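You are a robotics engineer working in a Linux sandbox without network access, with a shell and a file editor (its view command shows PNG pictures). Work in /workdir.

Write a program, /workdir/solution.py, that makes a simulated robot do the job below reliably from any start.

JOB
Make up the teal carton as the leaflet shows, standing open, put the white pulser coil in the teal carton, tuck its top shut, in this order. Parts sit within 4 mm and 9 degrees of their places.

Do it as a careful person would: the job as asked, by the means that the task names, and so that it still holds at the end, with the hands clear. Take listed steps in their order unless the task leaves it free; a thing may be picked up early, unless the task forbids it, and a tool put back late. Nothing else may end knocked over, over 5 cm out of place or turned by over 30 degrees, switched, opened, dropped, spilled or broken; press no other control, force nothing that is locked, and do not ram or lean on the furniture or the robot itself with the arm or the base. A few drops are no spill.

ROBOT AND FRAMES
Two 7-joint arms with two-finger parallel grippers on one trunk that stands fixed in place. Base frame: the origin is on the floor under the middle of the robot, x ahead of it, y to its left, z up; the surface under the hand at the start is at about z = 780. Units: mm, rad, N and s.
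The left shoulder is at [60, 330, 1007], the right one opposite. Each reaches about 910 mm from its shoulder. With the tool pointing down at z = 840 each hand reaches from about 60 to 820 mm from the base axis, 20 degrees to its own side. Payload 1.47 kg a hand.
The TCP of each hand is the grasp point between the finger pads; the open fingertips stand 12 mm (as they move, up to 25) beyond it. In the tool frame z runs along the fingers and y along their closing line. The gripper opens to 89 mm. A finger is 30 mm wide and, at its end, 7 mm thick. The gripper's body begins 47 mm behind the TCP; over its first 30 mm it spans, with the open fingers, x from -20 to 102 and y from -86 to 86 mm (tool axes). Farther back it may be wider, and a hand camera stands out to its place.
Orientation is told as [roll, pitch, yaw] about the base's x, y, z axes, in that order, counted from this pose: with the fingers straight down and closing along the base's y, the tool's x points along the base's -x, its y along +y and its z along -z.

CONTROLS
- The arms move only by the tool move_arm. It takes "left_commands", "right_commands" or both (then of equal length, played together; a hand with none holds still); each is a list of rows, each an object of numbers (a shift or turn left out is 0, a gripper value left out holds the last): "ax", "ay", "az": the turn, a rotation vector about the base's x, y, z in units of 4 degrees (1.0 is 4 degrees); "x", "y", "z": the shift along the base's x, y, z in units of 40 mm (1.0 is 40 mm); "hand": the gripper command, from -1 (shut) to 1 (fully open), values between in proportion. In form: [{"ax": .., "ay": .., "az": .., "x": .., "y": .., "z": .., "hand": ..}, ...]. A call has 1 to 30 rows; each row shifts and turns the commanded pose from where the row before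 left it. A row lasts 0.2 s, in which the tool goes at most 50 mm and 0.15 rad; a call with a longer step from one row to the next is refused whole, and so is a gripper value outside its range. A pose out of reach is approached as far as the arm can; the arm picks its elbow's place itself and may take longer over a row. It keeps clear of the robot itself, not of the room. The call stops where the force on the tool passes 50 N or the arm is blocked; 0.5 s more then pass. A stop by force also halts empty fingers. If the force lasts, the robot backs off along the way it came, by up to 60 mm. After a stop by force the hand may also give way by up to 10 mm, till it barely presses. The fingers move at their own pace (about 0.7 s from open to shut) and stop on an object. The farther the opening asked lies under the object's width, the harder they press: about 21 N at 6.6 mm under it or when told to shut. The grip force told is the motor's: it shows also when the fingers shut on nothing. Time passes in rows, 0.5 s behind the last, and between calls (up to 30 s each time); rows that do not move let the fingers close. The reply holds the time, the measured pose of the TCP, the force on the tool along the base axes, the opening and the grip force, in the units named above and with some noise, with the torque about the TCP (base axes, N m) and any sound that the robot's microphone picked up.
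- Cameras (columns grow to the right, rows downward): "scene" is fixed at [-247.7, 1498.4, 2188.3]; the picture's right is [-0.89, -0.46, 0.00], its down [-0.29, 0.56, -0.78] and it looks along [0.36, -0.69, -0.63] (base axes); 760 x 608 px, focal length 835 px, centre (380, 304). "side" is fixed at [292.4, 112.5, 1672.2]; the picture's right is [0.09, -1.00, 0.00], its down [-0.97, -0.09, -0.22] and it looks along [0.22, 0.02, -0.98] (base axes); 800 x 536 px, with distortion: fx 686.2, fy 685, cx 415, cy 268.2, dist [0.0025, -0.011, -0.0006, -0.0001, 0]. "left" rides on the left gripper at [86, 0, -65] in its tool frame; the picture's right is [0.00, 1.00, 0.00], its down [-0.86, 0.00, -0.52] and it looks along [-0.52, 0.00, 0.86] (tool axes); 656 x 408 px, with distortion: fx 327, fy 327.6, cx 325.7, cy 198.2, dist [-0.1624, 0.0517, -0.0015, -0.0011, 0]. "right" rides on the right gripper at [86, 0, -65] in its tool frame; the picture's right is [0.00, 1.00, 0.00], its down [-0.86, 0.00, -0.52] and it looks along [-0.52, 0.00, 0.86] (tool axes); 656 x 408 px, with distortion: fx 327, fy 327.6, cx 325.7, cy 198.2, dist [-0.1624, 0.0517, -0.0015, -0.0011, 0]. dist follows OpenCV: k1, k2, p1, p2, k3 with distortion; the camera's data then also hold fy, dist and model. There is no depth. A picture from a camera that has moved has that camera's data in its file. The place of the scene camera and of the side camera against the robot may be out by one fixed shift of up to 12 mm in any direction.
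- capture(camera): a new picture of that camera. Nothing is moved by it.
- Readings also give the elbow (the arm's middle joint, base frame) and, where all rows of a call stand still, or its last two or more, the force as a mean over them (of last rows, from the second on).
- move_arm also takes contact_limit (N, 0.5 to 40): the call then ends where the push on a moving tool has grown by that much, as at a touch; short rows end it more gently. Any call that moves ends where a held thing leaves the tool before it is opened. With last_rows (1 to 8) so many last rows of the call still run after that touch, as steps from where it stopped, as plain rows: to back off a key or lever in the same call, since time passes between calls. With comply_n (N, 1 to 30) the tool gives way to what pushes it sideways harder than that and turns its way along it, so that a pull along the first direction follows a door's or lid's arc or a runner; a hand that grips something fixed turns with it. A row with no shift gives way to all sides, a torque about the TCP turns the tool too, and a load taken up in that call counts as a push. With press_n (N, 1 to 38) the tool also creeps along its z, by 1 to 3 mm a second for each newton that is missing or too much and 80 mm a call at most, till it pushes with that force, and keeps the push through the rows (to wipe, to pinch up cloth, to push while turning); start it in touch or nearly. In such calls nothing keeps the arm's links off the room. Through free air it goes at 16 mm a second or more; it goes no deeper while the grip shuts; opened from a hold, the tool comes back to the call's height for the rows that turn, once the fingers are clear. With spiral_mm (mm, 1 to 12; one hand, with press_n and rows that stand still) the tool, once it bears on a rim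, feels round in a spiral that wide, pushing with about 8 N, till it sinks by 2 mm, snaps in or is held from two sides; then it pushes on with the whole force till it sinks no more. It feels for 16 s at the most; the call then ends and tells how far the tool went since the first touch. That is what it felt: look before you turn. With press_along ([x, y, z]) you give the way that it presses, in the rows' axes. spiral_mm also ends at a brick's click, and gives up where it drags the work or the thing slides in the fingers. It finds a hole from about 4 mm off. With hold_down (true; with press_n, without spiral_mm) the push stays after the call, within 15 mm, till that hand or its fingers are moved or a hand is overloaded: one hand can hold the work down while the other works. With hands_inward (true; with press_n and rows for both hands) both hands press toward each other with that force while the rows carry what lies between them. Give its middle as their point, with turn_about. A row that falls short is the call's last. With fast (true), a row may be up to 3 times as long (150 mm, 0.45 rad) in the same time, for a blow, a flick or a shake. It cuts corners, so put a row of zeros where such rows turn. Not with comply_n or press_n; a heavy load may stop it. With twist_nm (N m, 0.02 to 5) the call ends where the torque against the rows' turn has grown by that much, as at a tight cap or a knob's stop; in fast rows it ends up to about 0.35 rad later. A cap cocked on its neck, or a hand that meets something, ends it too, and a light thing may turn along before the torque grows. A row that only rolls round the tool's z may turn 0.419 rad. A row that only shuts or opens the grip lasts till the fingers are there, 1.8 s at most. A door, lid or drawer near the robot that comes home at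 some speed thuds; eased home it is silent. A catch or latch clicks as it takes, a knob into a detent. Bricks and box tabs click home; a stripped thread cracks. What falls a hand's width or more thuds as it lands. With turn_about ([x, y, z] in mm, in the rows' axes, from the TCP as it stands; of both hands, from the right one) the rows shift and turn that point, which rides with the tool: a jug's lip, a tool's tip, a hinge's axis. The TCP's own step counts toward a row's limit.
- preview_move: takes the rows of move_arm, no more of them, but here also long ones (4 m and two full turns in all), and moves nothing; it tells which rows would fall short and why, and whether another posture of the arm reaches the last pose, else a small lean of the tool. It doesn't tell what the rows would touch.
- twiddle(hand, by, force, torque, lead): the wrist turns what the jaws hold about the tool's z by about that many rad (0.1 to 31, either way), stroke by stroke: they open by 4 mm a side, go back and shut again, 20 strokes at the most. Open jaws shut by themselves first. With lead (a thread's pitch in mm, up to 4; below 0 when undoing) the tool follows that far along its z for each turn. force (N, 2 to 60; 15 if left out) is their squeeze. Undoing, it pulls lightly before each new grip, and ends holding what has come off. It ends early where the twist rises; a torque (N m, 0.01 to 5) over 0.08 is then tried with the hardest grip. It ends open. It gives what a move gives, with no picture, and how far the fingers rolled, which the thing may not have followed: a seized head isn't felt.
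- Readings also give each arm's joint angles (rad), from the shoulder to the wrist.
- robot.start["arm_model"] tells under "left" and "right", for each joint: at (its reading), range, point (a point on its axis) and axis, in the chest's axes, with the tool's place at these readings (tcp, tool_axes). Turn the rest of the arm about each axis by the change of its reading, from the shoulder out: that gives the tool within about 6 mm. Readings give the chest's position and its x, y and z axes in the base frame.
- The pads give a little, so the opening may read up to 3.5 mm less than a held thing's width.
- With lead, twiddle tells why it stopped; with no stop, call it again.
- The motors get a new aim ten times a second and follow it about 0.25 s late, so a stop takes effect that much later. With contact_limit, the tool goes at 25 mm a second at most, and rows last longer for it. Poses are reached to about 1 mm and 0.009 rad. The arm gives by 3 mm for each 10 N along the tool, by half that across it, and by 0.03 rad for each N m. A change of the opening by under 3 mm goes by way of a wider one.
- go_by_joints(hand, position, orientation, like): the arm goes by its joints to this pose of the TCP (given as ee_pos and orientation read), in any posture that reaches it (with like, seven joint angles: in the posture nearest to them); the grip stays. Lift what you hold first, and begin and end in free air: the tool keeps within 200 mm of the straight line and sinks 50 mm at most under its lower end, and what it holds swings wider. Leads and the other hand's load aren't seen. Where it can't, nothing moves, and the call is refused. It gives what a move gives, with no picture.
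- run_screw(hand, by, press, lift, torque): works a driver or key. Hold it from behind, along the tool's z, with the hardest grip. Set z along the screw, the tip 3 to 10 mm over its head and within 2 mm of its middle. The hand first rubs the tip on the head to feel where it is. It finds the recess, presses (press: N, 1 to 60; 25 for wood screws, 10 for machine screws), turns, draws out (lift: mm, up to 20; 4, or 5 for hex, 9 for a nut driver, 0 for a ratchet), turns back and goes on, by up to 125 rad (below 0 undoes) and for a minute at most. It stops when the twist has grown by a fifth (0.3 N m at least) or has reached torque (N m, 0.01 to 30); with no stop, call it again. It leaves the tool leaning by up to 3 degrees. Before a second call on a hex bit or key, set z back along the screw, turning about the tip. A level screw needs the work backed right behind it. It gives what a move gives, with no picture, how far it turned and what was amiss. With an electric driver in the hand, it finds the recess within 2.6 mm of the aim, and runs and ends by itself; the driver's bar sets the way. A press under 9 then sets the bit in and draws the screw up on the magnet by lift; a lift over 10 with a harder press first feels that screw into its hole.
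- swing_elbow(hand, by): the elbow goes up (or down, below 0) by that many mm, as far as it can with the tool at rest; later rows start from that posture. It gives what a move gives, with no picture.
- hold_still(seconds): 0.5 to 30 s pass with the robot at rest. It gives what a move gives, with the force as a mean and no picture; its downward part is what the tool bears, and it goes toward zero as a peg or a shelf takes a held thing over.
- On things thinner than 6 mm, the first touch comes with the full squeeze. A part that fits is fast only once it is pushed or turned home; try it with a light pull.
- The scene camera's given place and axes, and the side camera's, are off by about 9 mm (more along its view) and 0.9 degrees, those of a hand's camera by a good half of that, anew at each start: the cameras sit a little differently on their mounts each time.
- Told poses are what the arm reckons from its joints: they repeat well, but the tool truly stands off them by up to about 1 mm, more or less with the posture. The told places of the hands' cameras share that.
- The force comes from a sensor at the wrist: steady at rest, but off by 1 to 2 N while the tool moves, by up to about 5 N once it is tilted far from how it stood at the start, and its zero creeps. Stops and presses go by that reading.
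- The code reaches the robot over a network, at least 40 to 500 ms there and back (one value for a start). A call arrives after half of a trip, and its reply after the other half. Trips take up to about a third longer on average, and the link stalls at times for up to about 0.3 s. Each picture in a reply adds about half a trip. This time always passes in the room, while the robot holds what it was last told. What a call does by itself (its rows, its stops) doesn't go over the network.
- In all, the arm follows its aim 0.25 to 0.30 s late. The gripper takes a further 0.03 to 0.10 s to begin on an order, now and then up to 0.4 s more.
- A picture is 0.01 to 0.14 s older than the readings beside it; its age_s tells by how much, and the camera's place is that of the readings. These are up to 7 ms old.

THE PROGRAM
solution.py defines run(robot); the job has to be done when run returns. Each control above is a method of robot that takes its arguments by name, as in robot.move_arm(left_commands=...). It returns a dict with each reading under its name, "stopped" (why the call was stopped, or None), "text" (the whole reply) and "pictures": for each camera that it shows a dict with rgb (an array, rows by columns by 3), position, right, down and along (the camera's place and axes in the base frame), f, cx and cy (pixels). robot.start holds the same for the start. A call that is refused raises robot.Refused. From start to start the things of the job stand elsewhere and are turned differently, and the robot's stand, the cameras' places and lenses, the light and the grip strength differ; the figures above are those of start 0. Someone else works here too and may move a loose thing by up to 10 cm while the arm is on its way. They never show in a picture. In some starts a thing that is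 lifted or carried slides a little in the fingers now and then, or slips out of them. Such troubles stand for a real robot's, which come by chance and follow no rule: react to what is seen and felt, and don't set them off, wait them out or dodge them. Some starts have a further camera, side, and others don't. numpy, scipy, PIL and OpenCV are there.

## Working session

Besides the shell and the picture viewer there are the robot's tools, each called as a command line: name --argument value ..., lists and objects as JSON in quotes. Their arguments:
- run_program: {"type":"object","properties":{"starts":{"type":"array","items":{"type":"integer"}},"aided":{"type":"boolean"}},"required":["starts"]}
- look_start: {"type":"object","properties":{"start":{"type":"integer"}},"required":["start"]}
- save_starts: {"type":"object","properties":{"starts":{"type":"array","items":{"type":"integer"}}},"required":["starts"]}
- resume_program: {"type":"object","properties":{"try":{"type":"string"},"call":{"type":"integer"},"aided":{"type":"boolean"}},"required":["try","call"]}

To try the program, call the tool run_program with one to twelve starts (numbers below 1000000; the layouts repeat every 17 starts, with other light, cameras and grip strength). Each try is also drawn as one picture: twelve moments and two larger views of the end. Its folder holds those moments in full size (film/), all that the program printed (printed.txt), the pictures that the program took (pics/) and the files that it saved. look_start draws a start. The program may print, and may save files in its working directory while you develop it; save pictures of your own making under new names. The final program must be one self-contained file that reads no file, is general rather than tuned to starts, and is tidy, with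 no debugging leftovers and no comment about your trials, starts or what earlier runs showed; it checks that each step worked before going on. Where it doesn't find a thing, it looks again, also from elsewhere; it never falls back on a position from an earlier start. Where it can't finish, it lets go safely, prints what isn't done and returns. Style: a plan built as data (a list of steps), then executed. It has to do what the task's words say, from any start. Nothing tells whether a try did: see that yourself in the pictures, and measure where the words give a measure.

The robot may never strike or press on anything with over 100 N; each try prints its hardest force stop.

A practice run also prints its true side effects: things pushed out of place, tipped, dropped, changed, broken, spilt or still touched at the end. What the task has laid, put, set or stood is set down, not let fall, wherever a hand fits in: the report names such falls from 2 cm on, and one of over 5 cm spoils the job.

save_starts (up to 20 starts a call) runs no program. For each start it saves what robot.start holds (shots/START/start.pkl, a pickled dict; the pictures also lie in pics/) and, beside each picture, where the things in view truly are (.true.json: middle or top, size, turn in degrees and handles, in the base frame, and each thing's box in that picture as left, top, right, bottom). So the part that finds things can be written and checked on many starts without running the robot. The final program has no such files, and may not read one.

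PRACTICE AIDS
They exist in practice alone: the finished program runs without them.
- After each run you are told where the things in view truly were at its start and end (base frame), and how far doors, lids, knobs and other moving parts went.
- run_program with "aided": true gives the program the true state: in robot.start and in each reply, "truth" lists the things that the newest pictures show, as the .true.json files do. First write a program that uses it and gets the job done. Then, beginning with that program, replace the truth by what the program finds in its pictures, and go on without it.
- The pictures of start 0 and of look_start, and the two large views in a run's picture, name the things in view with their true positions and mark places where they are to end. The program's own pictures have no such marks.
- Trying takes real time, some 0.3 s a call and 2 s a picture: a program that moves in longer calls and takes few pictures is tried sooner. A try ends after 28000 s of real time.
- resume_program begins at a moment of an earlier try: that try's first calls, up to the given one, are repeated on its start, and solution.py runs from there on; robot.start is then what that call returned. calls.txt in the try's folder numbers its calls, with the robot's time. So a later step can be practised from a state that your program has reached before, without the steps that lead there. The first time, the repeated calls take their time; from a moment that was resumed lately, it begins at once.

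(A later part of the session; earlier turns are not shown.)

```bash
cd /workdir && sed -n 400,760p src/d_job.py; cat src/e_plan.py
```

```text
    @property
    def standing(self):
        return shift(self.spot, (HALF + 1) * Z) @ UPRIGHT

    def stand(self):
        left, right = self.left, self.right
        right.hover(shift(right.aim, (0, -90, 20)))
        if not left.lower(self.standing @ self.grip):
            left.hover(shift(left.aim, 90 * Z))
            self.coil = shift(self.spot, PIN_TOP * Z)   # nothing else is loose on the table
            self.choose_spot()
            raise Setback("something is in the way of the carton")
        self.carton = replace(self.carton, K=self.standing)
        self.let_go()
        try:
            self.sight_standing()
        finally:
            left.hover(shift(left.aim, self.spot[:3, :3] @ (0, 110, 110)))

    def restand(self):
        """Carry the standing carton to its spot and hold it there, or over it if the lid is yet to be laid back."""
        arm, E = self.right, self.carton.K @ ENDS["top"]
        arm.turn_to(tips(E, ALONG, (0, 0, 75), 66))
        arm.move(tips(E, ALONG, (0, 0, 30), 66), tips(E, ALONG, (0, 0, -8.5), SIDE)[0], step=15)
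        arm.seize(CARTON, 38)
        T = tips(self.standing @ ENDS["top"], ALONG, (0, 0, -8.5), SIDE)[0]
        arm.hover(shift(arm.aim, 45 * Z), step=15)
        arm.turn_to(shift(T, 45 * Z))
        self.set_down(arm, T)
        self.carton = replace(self.carton, K=self.standing)
        self.steady()
        if self.packed:
            return "fold the top dust flaps"
        if self.carton.top[0] > -50:
            arm.hover(shift(arm.aim, (0, -120, 150)))
            self.left.hover(shift(self.left.aim, 45 * Z), self.station @ UPRIGHT @ STEADY)
            self.inspect("top")
        return "crease the top tuck"

    def let_go(self):
        """Open the left hand and draw it out level, from under the lid."""
        left = self.left
        left.release(62)
        T = pose(left.aim[:3, :3], [*left.aim[:2, 3], (self.carton.K @ STEADY)[2, 3]])
        out = self.carton.K[:3, 2]
        left.hover(T, shift(T, 22 * out), shift(T, 45 * out + 8 * Z), step=8)

    def sight_standing(self):
        """Measure the free carton with both cameras; returns the view from above."""
        K = self.carton.K
        T = K @ STEADY
        if self.left.aim[2, 2] < -0.9:
            self.left.swing(shift(T, 240 * K[:3, 2] + 200 * Z), SIDELONG)
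        views = [self.left.look(shift(T, 30 * Z - 135 * T[:3, 2])),
                 self.right.look(tips(K @ ENDS["top"], across(away=10), (0, 10, 75), self.right.opening))]
        carton, share = fit(views, self.carton, (4, 1, 4, 0.5, 5, 0.5))
        off = inv(self.standing) @ carton.K
        if share < 0.5 or np.linalg.norm(off[:3, 3]) > 12 or np.degrees(np.linalg.norm(rotvec(off[:3, :3]))) > 12:
            raise Setback("the carton does not stand where it was put", "find the carton")
        self.carton = carton
        return views[1]

    def steady(self):
        left = self.left
        self.sight_standing()
        T = self.carton.K @ STEADY
        out = self.carton.K[:3, 2]
        left.hover((shift(T, 45 * out + 10 * Z), 62))
        left.move(shift(T, 18 * out), T, step=10)
        self.take_hold(STEADY)
        self.inspect("top", (1.5, 1, 3, 1, 1, 1))

    # ------------------------------------------------------------ the flaps of one end

    def trace(self, *stops, step, offset=CLEAR):
        """Lead the right hand's fingertips through stops of lean, x, z, opening and finger."""
        self.right.move(*[tips(self.E @ offset, across(lean), (x, 0, z), gap, finger)
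                          for lean, x, z, gap, finger in stops], step=step, turn=0.08)

    def crease(self, end):
        """Take the tuck between the fingers and swing the lid back under it, which bends the tuck in."""
        arm, hinge = self.right, np.array([-HALF, 0, 0.5])
        E = self.E @ CLEAR
        arm.hover(tips(E, across(), hinge + 75 * Z, 56))
        arm.move(tips(E, across(), hinge + 45 * Z, 6.5)[0], step=10)
        arm.grip(6.5)
        path = ((-12, 8, 6), (-25, 15, 6), (-38, 22, 6), (-50, 27, 5), (-61, 30, 3))
        arm.move(*[tips(E, across(lean), hinge + rot(Y, lid) @ Z * LID - across(lean) @ (0, aside, 2), 6.5, -1)
                   for lid, lean, aside in path], step=5)
        arm.grip(16)
        arm.back_off(50, step=8)
        if self.sight_folds(end)[1] < 35:
            raise Setback("the tuck is not creased")

    def sight_folds(self, end):
        """The angles of a lid that stands up or leans back, and of its tuck."""
        for lean, x in ((0, -45), (-20, -85)):     # from one place the tuck may be seen edge on
            view = self.right.look(tips(self.E @ CLEAR, across(lean), (x, -15, 85), 16))
            self.carton = folds(view, self.carton, end)
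            lid, tuck, _ = getattr(self.carton, end)
            if tuck >= 35:
                break
        return lid, tuck

    def lay_back(self):
        """Bend the top lid far back, out of the coil's and the fingers' way."""
        if self.sight_folds("top")[0] > -10:
            self.unbend("top")
        self.trace((22, -8, 60, 6.5, -1), (22, -12, 29, 6.5, -1), step=20, offset=BETWEEN)
        self.trace((22, -24, 23, 6.5, -1), (20, -31, 13, 6.5, -1), step=4, offset=BETWEEN)
        self.trace((10, -38, 6, 6.5, -1), (-2, -43, 0.3, 6.5, -1), step=4)
        self.link.wait(2)
        self.trace((10, -38, 6, 6.5, -1), step=10)
        self.trace((20, -30, 14, 6.5, -1), (22, -18, 28, 6.5, -1), (10, -10, 65, 16, -1), step=10, offset=BETWEEN)
        self.carton = replace(self.carton, top=(-72, *self.carton.top[1:]))

    def widen(self):
        """Bend the weak top dust flap outward, so that the coil's foot gets past it."""
        arm = self.right
        arm.hover(tips(self.E, across(), (2, -1.5, 60), 6.5))
        arm.move(tips(self.E, across(), (2, -1.5, 12), 6.5), step=12)
        arm.move(tips(self.E, across(), (2, 15.5, 12), 6.5), step=4)
        self.link.wait(1)
        arm.hover(tips(self.E, across(), (2, 8, 14), 6.5), tips(self.E, across(), (2, 8, 65), 16), step=12)
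        self.carton = replace(self.carton, top=(*self.carton.top[:2], -25))

    def pinch_flaps(self):
        """Sweep both bottom dust flaps inward at once, and press them flat, the stiff one the deeper."""
        arm, E = self.right, self.E
        arm.hover(tips(E, ALONG, (3, 0, 60), 58))
        arm.move(tips(E, ALONG, (3, 0, 9), 58), step=15)
        arm.grip(8)
        arm.move(*[tips(E, rot(X, 6) @ ALONG, (3, 0, z), 8) for z in (5, 1.9)], step=3)
        self.link.wait(2)
        arm.hover(tips(E, ALONG, (3, 0, 65), 8), step=15)
        self.carton = replace(self.carton, bottom=(*self.carton.bottom[:2], 60))

    def push_flaps(self):
        """Fold the top dust flaps one by one with a corner of the shut fingers."""
        arm = self.right

        def corner(away, y, z, side):
            R = across(away=away)
            return tips(self.E, R, np.array([2, y, z]) + side * 15 * R[:, 0], 8)

        arm.hover(corner(0, 38, 45, 1), step=20)
        arm.move(corner(0, 38, 14, 1), corner(0, 28, 14, 1), step=6)
        arm.move(corner(0, 16, 11, 1), corner(0, 8, 6, 1), corner(0, 3, 3, 1), step=3)
        self.link.wait(1)
        arm.move(corner(0, 3, 35, 1), corner(35, -28, 32, -1), step=20)
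        arm.move(corner(35, -28, 16, -1), step=6)
        arm.move(corner(35, -18, 13, -1), corner(35, -11, 7, -1), corner(35, -8, -1.5, -1), step=3)
        self.link.wait(2)
        arm.hover(corner(35, -8, 30, -1), tips(self.E, across(), (0, 0, 65), 8), step=15)
        self.carton = replace(self.carton, top=(*self.carton.top[:2], 60))

    def sight_lid(self, end, view=None):
        """Tells whether an end is tucked shut, and notes the angles of its lid and tuck."""
        view, believed = view or self.inspect(end)[0], getattr(self.carton, end)[0]
        upright = min(believed, 0)     # till it leans over, only its blank inside shows
        for lean in (20, -20, None):   # glare may hide its print from one side
            self.carton = folds(view, self.carton, end, [*range(90, 17, -4), upright], (0, 70, ENTRY))
            lid, tuck, _ = getattr(self.carton, end)
            if lid > 10 or believed < 10 or not lean:
                return lid > 84 and tuck > 45
            view = self.right.look(tips(self.E, across(lean, 8), (1.6 * lean, -10, 85), self.right.opening))

    def bring_lid_over(self):
        """One finger lifts the lid along its arc and tips it over while the other holds the dust flaps down."""
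        self.trace((-9, -74, 58, 86, -1), step=25, offset=REACHING)
        self.right.grip(86)
        self.trace((-9, -74, -7, 86, -1), step=10, offset=REACHING)
        self.trace((-9, -63.5, -7, 79, -1), (-5, -62.8, 1, 79, -1), (-2, -60, 11, 79, -1), (0, -54.5, 19, 71, -1),
                   (0, -43.5, 26, 56, -1), (4, -26, 28, 38, -1), step=5, offset=REACHING)
        self.trace((12, 10, 3.5, 38, 1), step=5, offset=HOLDING)
        self.trace((15, 10, 3.5, 26.5, 1), step=2.5, offset=HOLDING)
        self.trace((13, -4, 22, 30.5, -1), (10, 0, 16.5, 34, -1), (3, -1, 10.8, 34, -1), step=4)

    def aim_tuck(self, end):
        """One finger holds the lid while the other bends the tuck, little by little, till it points
        at the slot behind the wall; tells whether it does."""
        arm = self.right
        doubt = np.r_[1.5, 1, 1, 1, 1, 1, 2, 0, 0, 0, 0]
        doubt[FOLDS[end]] = 5, 15
        guess = replace(self.carton, **{end: (65, getattr(self.carton, end)[1], 80)})
        self.carton = fit([arm.look()], guess, doubt, reach=10)[0]
        self.E = self.carton.K @ ENDS[end]
        self.trace((3, -1.3, 10.8, 29, -1), (3, -1.3, 10.8, 25, -1), (11.5, 23, 5.8, 28.5, 1), step=3)
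        for _ in range(24):
            tuck = cut_edges(arm.look(), self.E)[1]
            if tuck > RIM:
                break
            arm.grip(arm.opening - np.clip((RIM - tuck) / 9, 0.35, 1.5))
        return RIM < tuck < RIM + 13

    def dip_tuck(self):
        """Lower the lid gently. As long as the tuck meets the rim, it is bent a little more; tells
        whether it went into the slot."""
        arm = self.right
        x = apply(inv(self.E) @ arm.pose, (0, arm.gap / 2, finger_length(arm.gap)))[0] + 2
        self.trace((11.5, x, 5.8, arm.opening, 1), (11.5, x, 4, arm.opening, 1), step=1.5)
        pivot = apply(arm.aim, (0, arm.opening / 2, finger_length(arm.opening)))
        lowered = about(pivot, self.E[:3, 1], -12) @ arm.aim
        for _ in range(16):
            if not arm.attempt(lowered, step=1, turn=0.02, contact_limit=1.5):
                return True
            arm.grip(arm.opening - 0.4)
        return False

    def unbend(self, end):
        """Lead the lid back by the tuck's edge, and push that edge outward: the tuck opens again."""
        self.trace((5, 26, 12, 30, 1), (0, 26, 50, 30, 1), (0, 33, 45, 6.5, -1), (0, 33, 3, 6.5, -1), step=10)
        path = ((0, 20, 3), (0, 12, 8), (0, 3.5, 21), (3, -12.7, 30), (8, -31, 30), (12, -45, 23),
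                (15, -53, 13.5), (15, -65, 20.5))
        self.trace(*[(lean, x + 7, z, 6.5, -1) for lean, x, z in path], step=5)
        self.link.wait(1)
        self.trace((15, -50, 25, 6.5, -1), (5, -35, 65, 6.5, -1), step=10)
        self.carton = replace(self.carton, **{end: (-45, 70, getattr(self.carton, end)[2])})

    def tuck(self, end):
        self.sight_lid(end)
        lid = getattr(self.carton, end)[0]
        if lid < 78:
            if lid > -5:
                self.unbend(end)
            self.bring_lid_over()
            if not (self.aim_tuck(end) and self.dip_tuck()):
                self.unbend(end)
                raise Setback("the tuck does not find the slot")
        gap = self.right.opening
        self.trace((3, 4, 4.5, gap, -1), (0, 7, 0.8, gap, -1), step=2)
        self.trace((0, 8, 60, gap, -1), step=15)
        self.carton = replace(self.carton, **{end: (90, ENTRY, 90)})
        if not self.sight_lid(end):
            raise Setback("the lid is not tucked in")
        self.carton = replace(self.carton, **{end: (90, ENTRY, 90)})

    # ------------------------------------------------------------ the coil

    def coil_grips(self, middles, toward_lid):
        """Ways to take the coil by its sides, as yaw and lean, and the room that each leaves
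        beside a carton standing at each of these places."""
        def distance(points, others):
            return np.linalg.norm((points[:, None] - others)[..., :2], axis=2).min(0)

        first = wrap(heading(self.coil[:3, 0]) + 30, 180) - 30
        ways, rooms = [(yaw, lean) for lean in (0, -12) for yaw in (first, first + 180) if yaw < 175], []
        for yaw, lean in ways:
            T = pose(rot(Z, yaw) @ rot(Y, lean) @ down(0), self.coil[:3, 3])
            fingers = apply(T, [(0, y, 0) for y in (-38, -15, 15, 38)])
            body = apply(T, [(102, 0, -62), (60, 0, -62), (0, 60, -62), (0, -60, -62)])
            room = np.minimum(distance(fingers, middles) - 50,
                              distance(np.r_[fingers, body], middles + 45 * toward_lid) - 44)
            clear = self.table.at(self.table.to_tall, body).min() - 8
            rooms.append(np.minimum(room, min(2 * clear, 20)) + 0.4 * lean - 0.01 * abs(yaw + 70))
        return ways, np.array(rooms)

    def pick_coil(self):
        if self.packed:
            return "steady the carton"
        arm = self.right
        arm.hover(shift(arm.aim, 25 * Z))
        ways, rooms = self.coil_grips(self.carton.K[None, :3, 3], -self.carton.K[:3, 0])
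        if rooms.max() < 0:
            self.choose_spot()
            if np.linalg.norm((self.standing - self.carton.K)[:3, 3]) > 15:
                raise Setback("the coil lies too near the carton", "restand the carton")
        yaw, lean = ways[rooms.argmax()]
        R = rot(Z, yaw) @ rot(Y, lean) @ down(0)
        floor = self.coil[:3, 3] - PIN_TOP * Z
        arm.turn_to(tips(BASE, R, floor + 110 * Z, 40))
        for height, slack in ((50, 8), (9, 2.5)):
            stopped = arm.attempt(tips(BASE, R, floor + height * Z, 40), step=12, contact_limit=4 if height < 20 else 40)
            score, F = spot_coil(arm.look(), self.coil, 30)[0]
            off = inv(self.coil) @ F
            if score < (0.07 if np.linalg.norm(off[:3, 3]) < slack else 0.14):
                raise Setback("the coil has been moved", "find the coil")
            self.coil = F
            floor = F[:3, 3] - PIN_TOP * Z
            if stopped or np.linalg.norm(off[:3, 3]) > slack or abs(wrap(heading(off[:3, 0]), 180)) > 10:
                raise Setback("the coil is not between the fingers")
        arm.seize(COIL, 14)
        self.coil_grip = arm.aim, lean
        arm.hover(shift(arm.aim, 30 * Z), shift(arm.aim, 85 * Z))

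    def put_coil_back(self):
        arm, T = self.right, self.coil_grip[0]
        arm.rise(TABLE + 130, step=10)
        arm.turn_to(shift(T, 85 * Z))
        self.set_down(arm, T)

    def put_coil(self):
        """Lower the coil along the flap that was bent outward, and let it go as deep as the fingers fit in."""
        arm = self.right

        def over(y, z, away=self.coil_grip[1]):
            return tips(self.carton.K @ ENDS["top"], across(away=away), (0, y, z), COIL_WIDE)[0]

        arm.turn_to(over(10, 60, 10))
        carton, share = fit([arm.look()], self.carton, (3, 0.3, 3, 0.2, 3, 0.2), reach=10)
        if share < 0.35:
            self.put_coil_back()
            raise Setback("the carton does not stand where it was put", "find the carton")
        if np.linalg.norm((carton.K - self.carton.K)[:3, 3]) > 3:
            self.carton = carton
        arm.hover(over(4, 50), over(4, 34), step=15)
        arm.attempt(over(4, 22), over(0.5, 16), over(0.5, -4.5), step=4, contact_limit=3)
        if arm.pose[2, 3] > over(0, 2.5)[2, 3]:
            raise Setback("the coil does not go into the carton")
        arm.release(COIL_WIDE + 4)
        arm.hover(shift(arm.aim, 25 * Z), shift(arm.aim, 70 * Z), step=8)
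        if not self.sight_contents():
            raise Setback("the coil is not seen in the carton", "find the coil")

    def sight_contents(self):
        """Tells whether the coil stands in the carton."""
        arm, E = self.right, self.carton.K @ ENDS["top"]
        arm.turn_to(tips(E, across(), (0, -58, 62), arm.opening))
        score, F = spot_coil(arm.look(), pose(p=[*E[:2, 3], TABLE + PIN_TOP + 2]), 12)[0]
        self.packed = score > 0.08
        if self.packed:
            self.coil = F
        return self.packed

    # ------------------------------------------------------------ ending

    def finish(self):
        self.let_go()
        if not self.sight_lid("top", self.sight_standing()):
            raise Setback("the top has sprung open", "steady the carton")
        self.right.hover(shift(self.right.aim, 60 * Z))

    def clear_hands(self):
        """After a setback, lift the right hand clear, and the left one if it has come out empty."""
        with suppress(Setback):
            self.right.rise(min(self.right.pose[2, 3] + 70, TABLE + 300), step=15)
            if not self.left.load:
                self.left.grip(max(self.left.opening, 62))
                self.left.attempt(shift(self.left.pose, -50 * self.left.pose[:3, 2]), step=15)

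    def give_up(self):
        """Set down what the hands hold, and take them away."""
        left, right = self.left, self.right
        with suppress(Setback):
            if right.load == COIL:
                self.put_coil_back()
            elif right.load:
                self.set_down(right, tips(self.standing @ ENDS["top"], ALONG, (0, 0, -8.5), SIDE)[0])
            self.park(right)
        with suppress(Setback):
            if left.load and self.held[2, 1] > 0.5:
                self.stand()
            elif left.load:
                self.set_down(left, shift(self.spot, (HALF + 1) * Z) @ CARRY)
            left.rise(TABLE + 150)


# ---------------------------------------------------------------- the plan

# A lasting step stays done when a setback leads back to an earlier one.
Step = namedtuple("Step", "name action arguments lasting", defaults=((), False))

PLAN = [
    Step("find the blank", Job.find_blank),
    Step("survey the table", Job.survey, lasting=True),
    Step("measure the blank", Job.sight_blank),
    Step("open the blank", Job.open_blank),
    Step("lift the carton", Job.lift_carton),
    Step("square the carton", Job.square),
    Step("crease the bottom tuck", Job.crease, ("bottom",), lasting=True),
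    Step("fold the bottom dust flaps", Job.pinch_flaps, lasting=True),
    Step("tuck the bottom shut", Job.tuck, ("bottom",), lasting=True),
    Step("turn the carton over", Job.turn_over),
    Step("crease the top tuck", Job.crease, ("top",), lasting=True),
    Step("lay the top lid back", Job.lay_back),
    Step("widen the opening", Job.widen),
    Step("stand the carton", Job.stand),
    Step("pick up the coil", Job.pick_coil),
    Step("put the coil in", Job.put_coil),
    Step("steady the carton", Job.steady),
    Step("fold the top dust flaps", Job.push_flaps, lasting=True),
    Step("tuck the top shut", Job.tuck, ("top",)),
    Step("let go", Job.finish),
]
# These run only after a setback; each tells at which step the work goes on.
REMEDIES = [
    Step("put the blank back", Job.put_blank_back),
    Step("find the carton", Job.find_carton),
    Step("restand the carton", Job.restand),
    Step("find the coil", Job.recover_coil),
]
TRIES = 5


def execute(job, plan, remedies):
    steps = {step.name: step for step in plan + remedies}
    names = [step.name for step in plan]
    following = dict(zip(names, names[1:]))
    failures, done = Counter(), set()
    name = reached = names[0]
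    while name:
        step = steps[name]
        reached = name if name in names else reached
        try:
            onward = None if name in done else step.action(job, *step.arguments)
            if step.lasting:
                done.add(name)
            name = onward or following.get(name)
        except Setback as setback:
            print(f"{name}: {setback}")
            failures[name] += 1
            job.clear_hands()
            if failures[name] >= TRIES:
                job.give_up()
                print("Not done:", ", ".join(n for n in names[names.index(reached):] if n not in done))
                return
            name = setback.remedy or name
    print("The coil is in the carton, and the carton is shut.")


def run(robot):
    execute(Job(robot), PLAN, REMEDIES)
```

```bash
cd /workdir && cat src/z_dev.py mk.py probe8.py t36.py
```

```text
# ======== dev overlay
import pickle,base64,sys
np.set_printoptions(precision=1,suppress=True,linewidth=170)
#PARTS
LOG=[]
DEV=dict(calls=0,tag='',n=0,truth=None,line='',job=None)
def err(K,T): D=inv(T)@K;return np.r_[D[:3,3],np.degrees(rotvec(D[:3,:3]))]
def note(*a): DEV['line']+=' '+' '.join(f'{x:.1f}' if isinstance(x,float) else str(x) for x in a)
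class Spy:
    def __init__(s,robot): s.r=robot;s.start=robot.start;s.Refused=robot.Refused
    def __getattr__(s,n):
        def f(**k):
            DEV['calls']+=1;o=getattr(s.r,n)(**k)
            if n=='capture':
                j=DEV['job'];DEV['truth']=o.get('truth');DEV['n']+=1
                pickle.dump(dict(pic=o['pictures'][k['camera']],truth=o.get('truth'),left=j.left.pose,right=j.right.pose,side=k['camera'],gaps=(j.left.gap,j.right.gap),mount=getattr(j,k['camera']).mount.copy(),carton=j.carton and vars(j.carton)),open(f"d_{DEV['calls']:04d}_{DEV['tag']}.pkl",'wb'))
            elif o.get('stopped') and 'held thing' not in o['stopped'] and DEV['tag']!='stand' and k.get('contact_limit')!=1.5:note('<'+o['stopped'][:60]+'>')
            if n=='move_arm' and np.linalg.norm(o['right_moment'])>.25 and np.linalg.norm(o['right_contact_force'])>2.5 and DEV['tag'] not in('push_flaps','survey'):note(f"M{np.linalg.norm(o['right_moment']):.2f}@{DEV['calls']}")
            if n=='move_arm' and o.get('truth'):DEV['truth']=o['truth']
            LOG.append((DEV['calls'],DEV['tag'],n,k,{a:b for a,b in o.items() if a not in('pictures','truth')}))
            if DEV['tag']=='open_blank' and o.get('truth') and trueC(o['truth']):T=trueC(o['truth']);LOG[-1][4]['dev']='S%.0f %s'%(T.corner,apply(inv(DEV['job'].rest),T.edges)[:,::2].ravel().round())
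            return o
        return f
def angles(end,keys='L T D1 D2',f='.0f'):
    p=parts(DEV['truth']);return '/'.join(f"{p[end[0].upper()+k]['now']:{f}}" if end[0].upper()+k in p else '-' for k in keys.split())
_fit=fit
def fit(views,carton,doubt,calibrate=None,reach=16):
    c,q=_fit(views,carton,doubt,calibrate,reach);p=parts(DEV['truth']);K=true_pose(p)
    if VERBOSE and reach!=5 and K is not None:note(f'q{q:.2f}',err(c.K,K).round(1).tolist().__str__().replace(' ',''),f"S{c.corner:.0f}/{p['S']['now'] if 'S' in p else -1:.0f}")
    elif reach!=5 and DEV['tag'] not in('lift_carton','find_carton','put_blank_back') and (q<.55 or K is not None and c.corner>30 and abs(err(c.K,K)[:3]).max()>3.5):note(f'q{q:.2f}',err(c.K,K).round(0).astype(int) if K is not None else '')
    return c,q
def trueC(tr):
    p=parts(tr);K=true_pose(p);g=lambda k:p[k]['now'] if k in p else 0
    return None if K is None else Carton(K,p['S']['now'] if 'S' in p else 90,(g('TL'),g('TT'),(g('TD1')+g('TD2'))/2),(g('BL'),g('BT'),(g('BD1')+g('BD2'))/2))
def judge(name,f):
    def g(*a):
        c,q=f(*a);T=trueC(DEV['truth'])
        if T and (name=='locate' or T.quarter or q<.6 or abs(err(c.K,T.K)).max()>4):note(f"{name} {q:.2f} k{'U' if T.upright else T.quarter} S{T.corner:.0f} tilt{np.degrees(np.arcsin(T.K[2,1])):.0f}",str(err(c.K,T.K).round().astype(int).tolist()).replace(' ',''))
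        if name=='locate' and PEEK and T and np.linalg.norm((T.K[:3,3]-a[2])[:2])<60:return replace(c,K=T.K,corner=T.corner),1
        return c,q
    return g
locate,refit=judge('locate',locate),judge('refit',refit)
_in=Job.inspect
def inspect(s,end,*a):
    r=_in(s,end,*a);T=trueC(DEV['truth'])
    if T and INSPECT:note('E'+str(err(s.E,T.K@ENDS[end])[:3].round(1).tolist()).replace(' ',''),'off'+str(err(s.held,T.K)[:4].round().astype(int).tolist()).replace(' ',''))
    return r
Job.inspect=inspect;INSPECT=0
def wrap_step(step):
    def action(job,*a):
        DEV['tag']=step.action.__name__+''.join(x[0] for x in a)
        pickle.dump((DEV['calls'],step.name,{k:(vars(v) if k in('carton','table') and v else v) for k,v in vars(job).items() if k not in('link','left','right','views')},[{k:(tuple(v) if k=='load' and v else v) for k,v in vars(x).items() if k!='link'} for x in(job.left,job.right)]),open(f"state_{DEV['calls']:04d}_{DEV['tag']}.pkl",'wb'))
        c0=DEV['calls']
        try:
            r=step.action(job,*a);n=step.action.__name__
            if n=='survey':note('spot',job.spot[:2,3],round(heading(job.spot[:3,0])),'mount',job.right.mount[:3])
            pass
            if n=='tuck':note('>',angles(a[0],f='.1f'))
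            if n in('put_coil','finish','pick_coil','survey') and 'coil' in parts(DEV['truth']):
                c=parts(DEV['truth'])['coil'];K=true_pose(parts(DEV['truth']))
                if n=='put_coil' and K is not None:note('in K',apply(inv(K),c['centre']),wrap(c['yaw']-heading(K[:3,0]),90).round(),c['tilt'],'seen',apply(inv(K),job.coil[:3,3])[[0,2]],angles('top'))
                elif n!='finish':note('coil err',job.coil[:2,3]-c['centre'][:2])
            return r
        finally:
            if DEV['line']:print(f"{c0} {DEV['tag']}:{DEV['line']}");DEV['line']=''
            if STOP==DEV['tag']:raise SystemExit
    return step._replace(action=action)
_ce=cut_edges
def cut_edges(v,E):
    a=_ce(v,E);note(f"{a[1]:.0f}({angles(DEV['tag'][-1],'T')})");return a
_sl=Job.sight_lid
def sight_lid(s,end,*v):
    a=_sl(s,end,*v);note(f"lid{getattr(s.carton,end)[0]:.0f}({angles(end,'L')})");return a
Job.sight_lid=sight_lid
_sf=Job.sight_folds
def sight_folds(s,end):
    a=_sf(s,end);t=angles(end,'L T')
    if '-'==t[-1] or t[:2]=='-/' or abs(np.array(a)-np.array(t.split('/'),float)).max()>9 or a[1]<50:note('saw %.0f/%.0f'%a,'true',t)
    return a
Job.sight_folds=sight_folds
_aim=Job.aim_tuck
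def aim_tuck(s,end):
    note('['+angles(end));r=_aim(s,end);note(angles(end,'L T','.1f')+']');return r
Job.aim_tuck=aim_tuck
_ly=Job.sight_lying
def sight_lying(s):
    _ly(s);T=trueC(DEV['truth'])
    if T and T.corner<60:note('edges',*[apply(inv(s.rest),c.edges)[:,::2].round().astype(int).tolist().__str__().replace(' ','')+'S%.0f'%c.corner for c in(s.carton,T)])
Job.sight_lying=sight_lying
_att=Arm.attempt
def attempt(s,*w,**o):
    r=_att(s,*w,**o)
    if DEV['tag']=='open_blank' and s.opening==37 and VERBOSE==0 and PEEK==2:
        s.look();T=trueC(DEV['truth']);rest=DEV['job'].rest
        if T:
            sl=rot(Y,T.corner)@Z;P=apply(T.K,[HALF*(sl+Z),-HALF*(sl+Z),HALF*(sl-Z)]);Q=apply(inv(s.pose),P)
            note(f'S{T.corner:.0f} gap{s.gap:.0f} depth far/near',(finger_length(s.gap)-Q[:2,2]).round(),'C',apply(inv(rest),P[2])[[0,2]])
    if r=='it fell short':
        T=w[-1][0] if isinstance(w[-1],tuple) else w[-1];note('short',T[:3,3].round(),round(heading(T[:3,0])),(s.pose-T)[:3,3].round(),np.array(s.read('joint angles')))
    return r
Arm.attempt=attempt
VERBOSE,PEEK,STOP,STATE,DONE=0,0,'',None,0
#OPTIONS
if 'hook' in globals():hook()
PLAN=[wrap_step(s) for s in PLAN];REMEDIES=[wrap_step(s) for s in REMEDIES]
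def run(robot):
    resumed=STATE and robot.start['clock']>0
    if resumed:robot.start.setdefault('pictures',{})
    job=DEV['job']=Job(Spy(robot));plan=PLAN;DEV['truth']=robot.start.get('truth')
    if resumed:
        DEV['calls'],name,state,arms=pickle.loads(__import__('zlib').decompress(base64.b64decode(STATE)))
        names=[s.name for s in PLAN];i=names.index(name) if name in names else DONE
        plan=[Step('resume',lambda job:name)]+[s._replace(action=lambda *a:None) if s.lasting and k<i else s for k,s in enumerate(PLAN)]
        for k,v in state.items():
            if k=='carton' and v:v=Carton(**v)
            if k=='table' and v:t=TableMap.__new__(TableMap);vars(t).update(v);v=t
            setattr(job,k,v)
        for a,d in zip((job.left,job.right),arms):vars(a).update(d);a.load=None if not a.load else CARTON if a.side=='left' else COIL
    try:execute(job,plan,REMEDIES)
    except SystemExit:pass
    finally:pickle.dump(LOG,open('log.pkl','wb'))
    print('calls',DEV['calls'],'t',round(job.link.reading['clock']))
#!/usr/bin/env python3
# mk.py [final] [OPT=val ...] [resume=RUN:tag]
import sys,glob,base64,zlib,pickle,numpy as np
s=''.join(open(f'src/{f}.py').read() for f in('a_geom','b_arm','c_see','d_job','e_plan'))
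if 'final' not in sys.argv:
    x=open('x_job.py').read();opts=''
    for a in sys.argv[1:]:
        k,v=a.split('=',1)
        if k=='resume':
            run,tag=v.split(':');f=sorted(glob.glob(f'runs/{run}*/state_*{tag}.pkl'))[0];d=pickle.load(open(f,'rb'))
            t=d[2].get('table')
            if t:
                for n in('to_edge','to_tall'):t[n]=np.minimum(t[n],130).round().astype(np.float32)
            opts+=f'STATE={base64.b64encode(zlib.compress(pickle.dumps(d),9))!r}\n';print(f,'call',d[0])
        elif k=='extra':s+=open(v).read()
        else:opts+=f'{k}={v!r}\n' if k=='STOP' else f'{k}={v}\n'
    s+=open('src/z_dev.py').read().replace('#PARTS',x[x.index('SHORT='):x.index('def holder_grip')]).replace('#OPTIONS',opts)
compile(s,'s','exec');open('solution.py','w').write(s)


def hook():
    _s=Arm.send;_d=Job.dip_tuck;on=[0]
    def send(s,rows,**o):
        r=_s(s,rows,**o)
        if on[0]:
            e=DEV['tag'][-1];T=inv(DEV['job'].E)@s.pose;p,q=apply(T,[(0,k*s.gap/2,finger_length(s.gap)) for k in(1,-1)])
            print(f"  f2 {p[0]:.1f},{p[2]:.1f} f1z {q[2]:.1f} g{s.gap:.1f} F{s.force[2]:.1f}",'stop' if r else '',angles(e,'L T','.1f'))
        return r
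    def dip(s):
        on[0]=1;r=_d(s);on[0]=0;return r
    Arm.send=send;Job.dip_tuck=dip
# t36.py RUN : final fold angles
from vt import *
for r in sorted(glob.glob(f'runs/{sys.argv[1]}*')):
    fs=sorted(glob.glob(r+'/d_*.pkl'));last={}
    for f in fs[-12:]:
        last.update(parts(pickle.load(open(f,'rb'))['truth']))
    print(r[5:],' '.join(f"{k}={last[k]['now']:.1f}" for k in 'S BL BT BD1 BD2 TL TT TD1 TD2'.split() if k in last))
```

```bash
cd /workdir && cp -r src src_wip && cp src_096/*.py src/ && ./mk.py final && cp solution.py final_096.py && cp src_wip/*.py src/ && wc -l solution.py && cat src/c_see.py | sed -n 1,260p
```

```text
1581 solution.py


# ---------------------------------------------------------------- pictures

class View:
    """A hand camera's picture, freed of distortion and colour cast, with the camera's place."""

    def __init__(self, picture, mount):
        self.mount = mount             # shared by all views of one camera
        axes = np.column_stack([picture[name] for name in ("right", "down", "along")])
        self.told = pose(Rotation.from_matrix(axes).as_matrix(), picture["position"])
        lens = np.array([[picture["f"], 0, picture["cx"]],
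                         [0, picture.get("fy", picture["f"]), picture["cy"]], [0, 0, 1]])
        raw = np.asarray(picture["rgb"], np.float32)
        pale = raw[(raw.min(2) > np.maximum(0.6 * raw.max(2), 60)) & (raw.max(2) < 250)]
        if len(pale) > 1000:
            raw = raw / np.median(pale / pale.mean(1, keepdims=True), 0)
        border = 40
        self.lens = lens + np.outer((border, border, 0), Z)
        self.size = (raw.shape[1] + 2 * border, raw.shape[0] + 2 * border)
        maps = cv2.initUndistortRectifyMap(lens, np.array(picture.get("dist", [0.0] * 5), float),
                                           None, self.lens, self.size, cv2.CV_32FC1)
        self.rgb = cv2.remap(raw, *maps, cv2.INTER_LINEAR, borderMode=cv2.BORDER_REPLICATE)
        self.valid = cv2.remap(np.ones(raw.shape[:2], np.float32), *maps, cv2.INTER_NEAREST)
        self.blue = cv2.GaussianBlur(self.rgb[..., 2] - self.rgb[..., 0], (0, 0), 0.8)
        self.tint = self.blue / (cv2.GaussianBlur(self.rgb.max(2), (0, 0), 0.8) + 25)
        self.ink = np.clip((self.tint - 0.1) / 0.2, 0, 1) * self.valid

    @property
    def camera(self):
        return self.told @ nudge(self.mount)

    def project(self, points):
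        rays = apply(inv(self.camera), points) @ self.lens.T
        return rays[..., :2] / np.maximum(rays[..., 2:], 1)

    def on_level(self, pixel, height):
        """The point at that height which a pixel shows."""
        ray = self.camera[:3, :3] @ np.linalg.solve(self.lens, np.r_[pixel, 1])
        return self.camera[:3, 3] + ray * (height - self.camera[2, 3]) / min(ray[2], -1e-3)

    def flatten(self, image, F, reach, scale):
        """The image as seen square on the plane z = 0 of the frame F, scale pixels to the mm."""
        steps = np.arange(-round(reach * scale), round(reach * scale) + 1) / scale
        x, y = np.meshgrid(steps, steps)
        return sample(image, self.project(apply(F, np.dstack([x, y, 0 * x]))))


def disc(radius):
    return cv2.getStructuringElement(cv2.MORPH_ELLIPSE, (2 * radius + 1, 2 * radius + 1))


def sample(image, pixels):
    grid = np.float32(pixels).reshape(len(pixels), -1, 2)
    return cv2.remap(image, grid, None, cv2.INTER_LINEAR).reshape(pixels.shape[:-1] + image.shape[2:])


def finger_miss(views, T, gap):
    """How much longer than they are the fingers look, with the TCP at T in the last view."""
    misses = []
    for side in (-1, 1):
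        tip = inv(views[-1].told) @ T @ pose(frame(X, Y), (15, side * (gap / 2 + 4), finger_length(gap) - BEVEL))
        shade = sum(view.flatten(np.log(view.rgb.mean(2) + 15), view.told @ tip, 5, 6)[:, 21:40].mean(1)
                    for view in views)
        misses.append(np.argmax(shade[6:] - shade[:-6]) / 6 - 4.5)
    return np.mean(misses)


# ---------------------------------------------------------------- the carton in pictures

@dataclass(frozen=True)
class Carton:
    """Where the carton is and how it is folded; an end is the angles of lid, tuck and dust flaps."""
    K: np.ndarray
    corner: float = 90
    top: tuple = (0, 0, 0)
    bottom: tuple = (0, 0, 0)

    def changed(self, by):
        """The carton shifted (3 values), turned (3), sheared (1), with top and bottom folded (2 each)."""
        return Carton(self.K @ nudge(by), self.corner + by[6],
                      tuple(self.top + np.r_[by[7:9], 0]), tuple(self.bottom + np.r_[by[9:11], 0]))

    def panels(self):
        """Corners of all panels, anticlockwise from outside, and the ink on each."""
        corners, inks = [], []

        def add(F, outline, ink):
            corners.append(apply(F, [(x, y, CARD) for x, y in outline]))
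            inks.append(ink)

        def strip(start, end, root, tip):
            return [(root[0], start), (root[1], start), (tip[1], end), (tip[0], end)]

        slant = rot(Y, self.corner) @ Z
        front = pose(frame(X, -Z), HALF * slant)
        side = pose(frame(np.cross(slant, Y), slant), HALF * Z)
        half_turn, upside_down, full = pose(rot(Y, 180)), pose(rot(Z, 180)), (-HALF, HALF)
        back, label = half_turn @ front, half_turn @ side
        add(front, strip(-HALF, HALF, full, full), TEAL)
        add(back, strip(-HALF, HALF, full, full), TEAL)
        add(side, strip(-21.4, 21.4, full, full), TEAL)
        for quarter, (end, width) in enumerate(2 * ((21.4, HALF), (HALF, 21.4))):
            add(label @ pose(rot(Z, 90 * quarter)), strip(16.8, end, (-16.8, 16.8), (-width, width)), TEAL)
        add(label, strip(-16.8, 16.8, (-16.8, 16.8), (-16.8, 16.8)), PLAIN)
        for wall, turn, (lid, tuck, flap) in ((back, BASE, self.top), (front, upside_down, self.bottom)):
            F = wall @ turn @ pose(rot(X, -lid), (0, 22.5, 0))
            root, tip, ink = (8.9, 15.7, TEAL) if wall is back else (HALF, HALF, NAVY)
            add(F, strip(0, LID, (-HALF, root), (-HALF, tip)), ink)
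            add(F, strip(0, LID, (root, HALF), (tip, HALF)), PLAIN)
            add(F @ pose(rot(X, -tuck), (0, LID, 0)), strip(0, TUCK, (-20.8, 20.8), (-19, 19)), ink)
            for root in (side, label):
                F = root @ turn @ pose(rot(X, -flap), (0, 21.6, 0))
                add(F, strip(0, FLAP, (-21, 21), (-18, 18)), PLAIN)
        return apply(self.K, corners), np.array(inks)

    def resting(self):
        """The ways that it can come to rest on a side or on its bottom, as its poses over a floor at z = 0."""
        hull = ConvexHull(replace(self, K=BASE).panels()[0].reshape(-1, 3), qhull_options="QJ").equations
        slant = rot(Y, self.corner) @ Z
        for way in (slant, -slant, Z, -Z, -Y):
            for _ in range(4):
                plane = hull[np.argmax(hull[:, :3] @ way / -hull[:, 3])]
                way = plane[:3]
            yield pose(down(0) @ frame(way, X + 0.1 * Y).T, -plane[3] * Z)

    @property
    def edges(self):
        """The middles of the two edges at which it folds flat."""
        diagonal = HALF * (rot(Y, self.corner) @ Z + Z)
        return apply(self.K, [-diagonal, diagonal])

    @property
    def flat(self):
        return self.corner < 13

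    @property
    def upright(self):
        return self.K[2, 1] > 0.9

    @property
    def quarter(self):
        """By how many quarter turns a lying carton is rolled from lying on its label."""
        side = self.K[2, :3] @ rot(Y, self.corner - 90) @ Z
        return int(np.argmax([side, self.K[2, 0], -side, -self.K[2, 0]]))


def paint(shape, pixels, depth, values):
    """An image of panels, the nearer over the farther, each with its value on its outside."""
    along = np.roll(pixels, -1, 1) - pixels
    outside = (pixels[..., 0] * along[..., 1] - pixels[..., 1] * along[..., 0]).sum(1) < 0
    image, pixels = np.zeros(shape, np.float32), np.int32(pixels.clip(-4e3, 4e3) * 16)
    for i in np.argsort(-depth):
        cv2.fillConvexPoly(image, pixels[i], float(values[i] * outside[i]), shift=4)
    return image


class Outline:
    """Points along the border of the print, as far as one view shows it."""

    def __init__(self, view, carton):
        self.view = view
        corners, inks = carton.panels()
        pixels = view.project(corners)
        depth = np.linalg.norm(corners.mean(1) - view.camera[:3, 3], axis=1)
        owner = paint(view.size[::-1], pixels, depth, (inks != PLAIN) * np.arange(1, len(inks) + 1))
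        along = np.roll(pixels, -1, 1) - pixels
        lengths = np.linalg.norm(np.roll(corners, -1, 1) - corners, axis=2)
        spots = np.array([(i, j, t) for i in range(len(corners)) for j in range(4)
                          for t in np.arange(3.5, lengths[i, j] - 3, 2) / lengths[i, j]])
        self.panel, self.edge, self.part = spots[:, 0].astype(int), spots[:, 1].astype(int), spots[:, 2:]
        way = along[self.panel, self.edge]
        self.normal = way[:, ::-1] * (-1, 1) / (np.linalg.norm(way, axis=1, keepdims=True) + 1e-9)
        probes = self.across(self.pixels(corners), np.array([-1.2, 2.0, 4.0]))
        owners = sample(owner, probes.round())
        keep = (owners[:, 0] == self.panel + 1) & (owners[:, 1:].max(1) == 0)
        keep &= sample(view.valid, probes).min(1) > 0.99
        for name in ("panel", "edge", "part", "normal"):
            setattr(self, name, getattr(self, name)[keep])

    def points(self, corners):
        start, end = corners[self.panel, self.edge], corners[self.panel, (self.edge + 1) % 4]
        return start + (end - start) * self.part

    def pixels(self, corners):
        return self.view.project(self.points(corners))

    def across(self, pixels, steps):
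        return pixels[..., None, :] + self.normal[:, None] * steps[:, None]

    def contrast(self, pixels, width):
        """How much more ink lies just inside these places than just outside, from -1 to 1."""
        inside, outside = (sample(self.view.ink, pixels + self.normal * way) for way in (-width, width))
        return (inside - outside).mean(-1)

    def seek(self, corners, reach):
        """Where the print ends, searched that many pixels across the border; and whether it does."""
        pixels = self.pixels(corners)
        steps = np.arange(-reach - 2, reach + 2.1, 0.5)
        probes = self.across(pixels, steps)
        blue, tint = sample(self.view.blue, probes), sample(self.view.tint, probes)
        red = sample(self.view.rgb[..., 0], probes)
        fall = blue[:, :-4] - blue[:, 4:]
        fall += np.minimum(0.5 * abs(red[:, :-4] - red[:, 4:]), 2 * np.maximum(fall, 0))
        rows = np.arange(len(pixels))
        best = 2 + np.argmax(fall[:, 2:-2] * (1 - 0.5 * (steps[4:-4] / reach) ** 2), 1)
        before, peak, after = (fall[rows, best + k] for k in (-2, 0, 2))
        offset = steps[best + 2] + 0.5 * (after - before) / np.maximum(2 * peak - before - after, 1e-3)
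        found = (peak >= np.maximum(before, after)) & (peak > 4)
        found &= tint[rows, best - 2] - tint[rows, np.minimum(best + 6, len(steps) - 1)] > 0.08
        return pixels + self.normal * (offset * found)[:, None], found


def fit(views, carton, doubt, calibrate=None, reach=16):
    """Bring the carton's model onto the pictures. doubt tells how far each value of
    Carton.changed may be off; calibrate is a camera's mount that is to be solved as well.
    Returns the carton and the share of its border that the pictures confirm."""
    doubt = np.r_[doubt, np.zeros(11 - len(doubt)), MOUNT_DOUBT if calibrate is not None else []]
    free = np.flatnonzero(doubt)
    values = np.r_[np.zeros(11), calibrate if calibrate is not None else []]

    def model(trial):
        if calibrate is not None:
            calibrate[:] = trial[11:]
        return carton.changed(trial)

    def misses(trial):
        corners = model(trial).panels()[0]
        return np.concatenate([((o.pixels(corners) - aim) * o.normal).sum(1)
                               for o, (aim, _) in zip(outlines, targets)])

    for reach in np.geomspace(reach, 2, 10).round():
        outlines = [o for o in (Outline(view, model(values)) for view in views) if len(o.panel)]
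        if not outlines:
            return carton, 0.0
        corners = model(values).panels()[0]
        targets = [o.seek(corners, reach) for o in outlines]
        found = np.concatenate([ok for _, ok in targets])
        miss = misses(values)
        slopes = np.column_stack([(misses(values + 0.1 * np.eye(len(values))[i]) - miss) / 0.1 for i in free])
        step = np.zeros(len(free))
        for _ in range(5):
            weight = found / (1 + ((miss + slopes @ step) / (reach / 3)) ** 2) / 4
            prior = doubt[free] ** -2.0
            step = -np.linalg.solve(slopes.T * weight @ slopes + np.diag(prior),
                                    slopes.T * weight @ miss + prior * values[free])
        values[free] += step
    return model(values), float(np.mean(found & (abs(miss + slopes @ step) < 1.5)))


def search(view, cartons, reach, step):
    """Slide each of these cartons over the table; returns the score and the carton that match best."""
    steps = np.arange(-reach, reach + 1e-6, step)
    moves = np.array([(x, y, 0) for x in steps for y in steps])
    best = (0.0, cartons[0])
    for carton in cartons:
        outline = Outline(view, carton)
        if len(outline.panel) < 20:
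            continue
        points = outline.points(carton.panels()[0])
```

run_program --starts '[58,59]'

```text
start 58: the program ran to its end; ended at 324 s after 213 calls; force stops 0; side effects: none; picture: runs/098_start58/film.png
truly, at the start (base frame, mm): white pulser coil middle [592.0, -78.0, 790.0], turned 136.0 degrees; teal carton top [508.0, 138.0, 819.0], turned -113.0 degrees; top tuck middle [406.0, 133.0, 802.0], turned to 0.0 degrees (shut 90.0, open 0.0); carton panel middle [472.0, 105.0, 802.0], turned to 6.0 degrees (shut 0.0, open 90.0); top lid middle [431.0, 123.0, 802.0], turned to 0.0 degrees (shut 90.0, open 0.0); bottom label-side dust flap middle [502.0, 92.0, 799.0], turned to -0.0 degrees (shut 90.0, open 0.0); top far-side dust flap middle [459.0, 157.0, 800.0], turned to 0.0 degrees (shut 90.0, open 0.0); carton panel middle [489.0, 146.0, 800.0], turned to 6.0 degrees (shut 0.0, open 90.0); blank rest middle [482.0, 128.0, 789.0], turned -23.0 degrees; bottom far-side dust flap middle [519.0, 134.0, 799.0], turned to 0.0 degrees (shut 90.0, open 0.0); bottom lid middle [530.0, 129.0, 796.0], turned to -0.0 degrees (shut 90.0, open 0.0); bottom tuck middle [556.0, 118.0, 796.0], turned to -0.0 degrees (shut 90.0, open 0.0); back box flap middle [784.0, -127.0, 915.0], turned to -18.0 degrees (shut 90.0, open -18.0)
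truly, at the end (base frame, mm): teal carton middle [541.0, 62.0, 803.0], turned -74.0 degrees; white pulser coil middle [565.0, 68.0, 792.0], turned 108.0 degrees; teal carton top [563.0, 68.0, 783.0], turned -74.0 degrees; blank rest middle [482.0, 128.0, 789.0], turned -23.0 degrees; top far-side dust flap middle [561.0, 79.0, 825.0], turned to 89.3 degrees (shut 90.0, open 0.0); top lid middle [563.0, 67.0, 826.0], turned to 90.0 degrees (shut 90.0, open 0.0); carton panel middle [557.0, 89.0, 803.0], turned to 88.0 degrees (shut 0.0, open 90.0); top tuck middle [544.0, 61.0, 819.0], turned to 102.6 degrees (shut 90.0, open 0.0); carton panel middle [585.0, 73.0, 803.0], turned to 88.0 degrees (shut 0.0, open 90.0); side panel middle [569.0, 46.0, 803.0], turned to 88.0 degrees (shut 0.0, open 90.0); bottom far-side dust flap middle [559.0, 78.0, 781.0], turned to 89.3 degrees (shut 90.0, open 0.0); bottom tuck middle [582.0, 74.0, 787.0], turned to 98.4 degrees (shut 90.0, open 0.0); bottom lid middle [563.0, 68.0, 780.0], turned to 90.0 degrees (shut 90.0, open 0.0); bottom label-side dust flap middle [568.0, 57.0, 781.0], turned to 89.4 degrees (shut 90.0, open 0.0); carton leaflet middle [753.0, 154.0, 913.0], turned -47.0 degrees; back box flap middle [784.0, -127.0, 915.0], turned to -18.0 degrees (shut 90.0, open -18.0)
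truly, parts that move: top tuck turns from 90 (shut) to 0 (open) degrees: 0 at the start, 0 to 102.6 on the way, 102.6 at the end; carton panel turns from 0 (shut) to 90 (open) degrees: 6 at the start, 6 to 6 on the way, 6 at the end; top lid turns from 90 (shut) to 0 (open) degrees: 0 at the start, -90.3 to 90 on the way, 90 at the end; bottom label-side dust flap turns from 90 (shut) to 0 (open) degrees: -0 at the start, -0 to 90.4 on the way, 89.4 at the end; top far-side dust flap turns from 90 (shut) to 0 (open) degrees: 0 at the start, 0 to 100 on the way, 89.3 at the end; carton panel turns from 0 (shut) to 90 (open) degrees: 6 at the start, 6 to 6 on the way, 6 at the end; bottom far-side dust flap turns from 90 (shut) to 0 (open) degrees: 0 at the start, 0 to 89.4 on the way, 89.3 at the end; bottom lid turns from 90 (shut) to 0 (open) degrees: -0 at the start, -58.3 to 90 on the way, 90 at the end
The coil is in the carton, and the carton is shut.

start 59: the program ran to its end; ended at 358 s after 232 calls; force stops 0; side effects: none; picture: runs/098_start59/film.png
truly, at the start (base frame, mm): white pulser coil middle [598.0, -93.0, 790.0], turned -67.0 degrees; teal carton top [558.0, -6.0, 819.0], turned 156.0 degrees; top lid middle [544.0, 72.0, 802.0], turned to 0.0 degrees (shut 90.0, open 0.0); carton panel middle [526.0, 31.0, 802.0], turned to 6.0 degrees (shut 0.0, open 90.0); top tuck middle [555.0, 97.0, 802.0], turned to 0.0 degrees (shut 90.0, open 0.0); back box flap middle [565.0, -344.0, 915.0], turned to -18.0 degrees (shut 90.0, open -18.0); bottom label-side dust flap middle [512.0, 2.0, 799.0], turned to -0.0 degrees (shut 90.0, open 0.0); left box flap middle [456.0, -430.0, 912.0], turned to -18.0 degrees (shut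 90.0, open -18.0); top far-side dust flap middle [578.0, 43.0, 800.0], turned to 0.0 degrees (shut 90.0, open 0.0); carton panel middle [566.0, 13.0, 800.0], turned to 6.0 degrees (shut 0.0, open 90.0); blank rest middle [549.0, 21.0, 789.0], turned -114.0 degrees; bottom far-side dust flap middle [554.0, -17.0, 799.0], turned to 0.0 degrees (shut 90.0, open 0.0); bottom tuck middle [537.0, -53.0, 796.0], turned to -0.0 degrees (shut 90.0, open 0.0); bottom lid middle [548.0, -28.0, 796.0], turned to -0.0 degrees (shut 90.0, open 0.0); sealed carton middle [495.0, -383.0, 850.0], turned 0.0 degrees; sealed carton middle [542.0, -383.0, 850.0], turned 0.0 degrees
truly, at the end (base frame, mm): teal carton middle [456.0, 116.0, 803.0], turned -78.0 degrees; white pulser coil middle [478.0, 120.0, 792.0], turned -79.0 degrees; teal carton top [478.0, 121.0, 783.0], turned -78.0 degrees; top far-side dust flap middle [477.0, 133.0, 825.0], turned to 89.3 degrees (shut 90.0, open 0.0); top lid middle [478.0, 122.0, 826.0], turned to 90.0 degrees (shut 90.0, open 0.0); top label-side dust flap middle [479.0, 110.0, 825.0], turned to 92.1 degrees (shut 90.0, open 0.0); carton panel middle [473.0, 143.0, 803.0], turned to 91.9 degrees (shut 0.0, open 90.0); top tuck middle [458.0, 118.0, 819.0], turned to 99.6 degrees (shut 90.0, open 0.0); carton panel middle [500.0, 127.0, 803.0], turned to 91.9 degrees (shut 0.0, open 90.0); side panel middle [483.0, 99.0, 803.0], turned to 91.9 degrees (shut 0.0, open 90.0); bottom far-side dust flap middle [475.0, 132.0, 781.0], turned to 89.3 degrees (shut 90.0, open 0.0); bottom tuck middle [497.0, 125.0, 787.0], turned to 103.6 degrees (shut 90.0, open 0.0); bottom lid middle [478.0, 121.0, 780.0], turned to 90.0 degrees (shut 90.0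, open 0.0); bottom label-side dust flap middle [481.0, 111.0, 781.0], turned to 89.4 degrees (shut 90.0, open 0.0); blank rest middle [549.0, 20.0, 789.0], turned -114.0 degrees; carton leaflet middle [747.0, -65.0, 913.0], turned -88.0 degrees
truly, parts that move: top lid turns from 90 (shut) to 0 (open) degrees: 0 at the start, -92.4 to 90 on the way, 90 at the end; carton panel turns from 0 (shut) to 90 (open) degrees: 6 at the start, 6 to 6 on the way, 6 at the end; top tuck turns from 90 (shut) to 0 (open) degrees: 0 at the start, 0 to 99.6 on the way, 99.6 at the end; back box flap turns from 90 (shut) to -18 (open) degrees: -18 at the start, -18 to -18 on the way, -18 at the end; bottom label-side dust flap turns from 90 (shut) to 0 (open) degrees: -0 at the start, -0 to 91.8 on the way, 89.4 at the end; left box flap turns from 90 (shut) to -18 (open) degrees: -18 at the start, -18 to -18 on the way, -18 at the end; top far-side dust flap turns from 90 (shut) to 0 (open) degrees: 0 at the start, 0 to 100 on the way, 89.3 at the end; carton panel turns from 0 (shut) to 90 (open) degrees: 6 at the start, 6 to 6 on the way, 6 at the end
pick up the coil: the coil has been moved
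The coil is in the carton, and the carton is shut.
```

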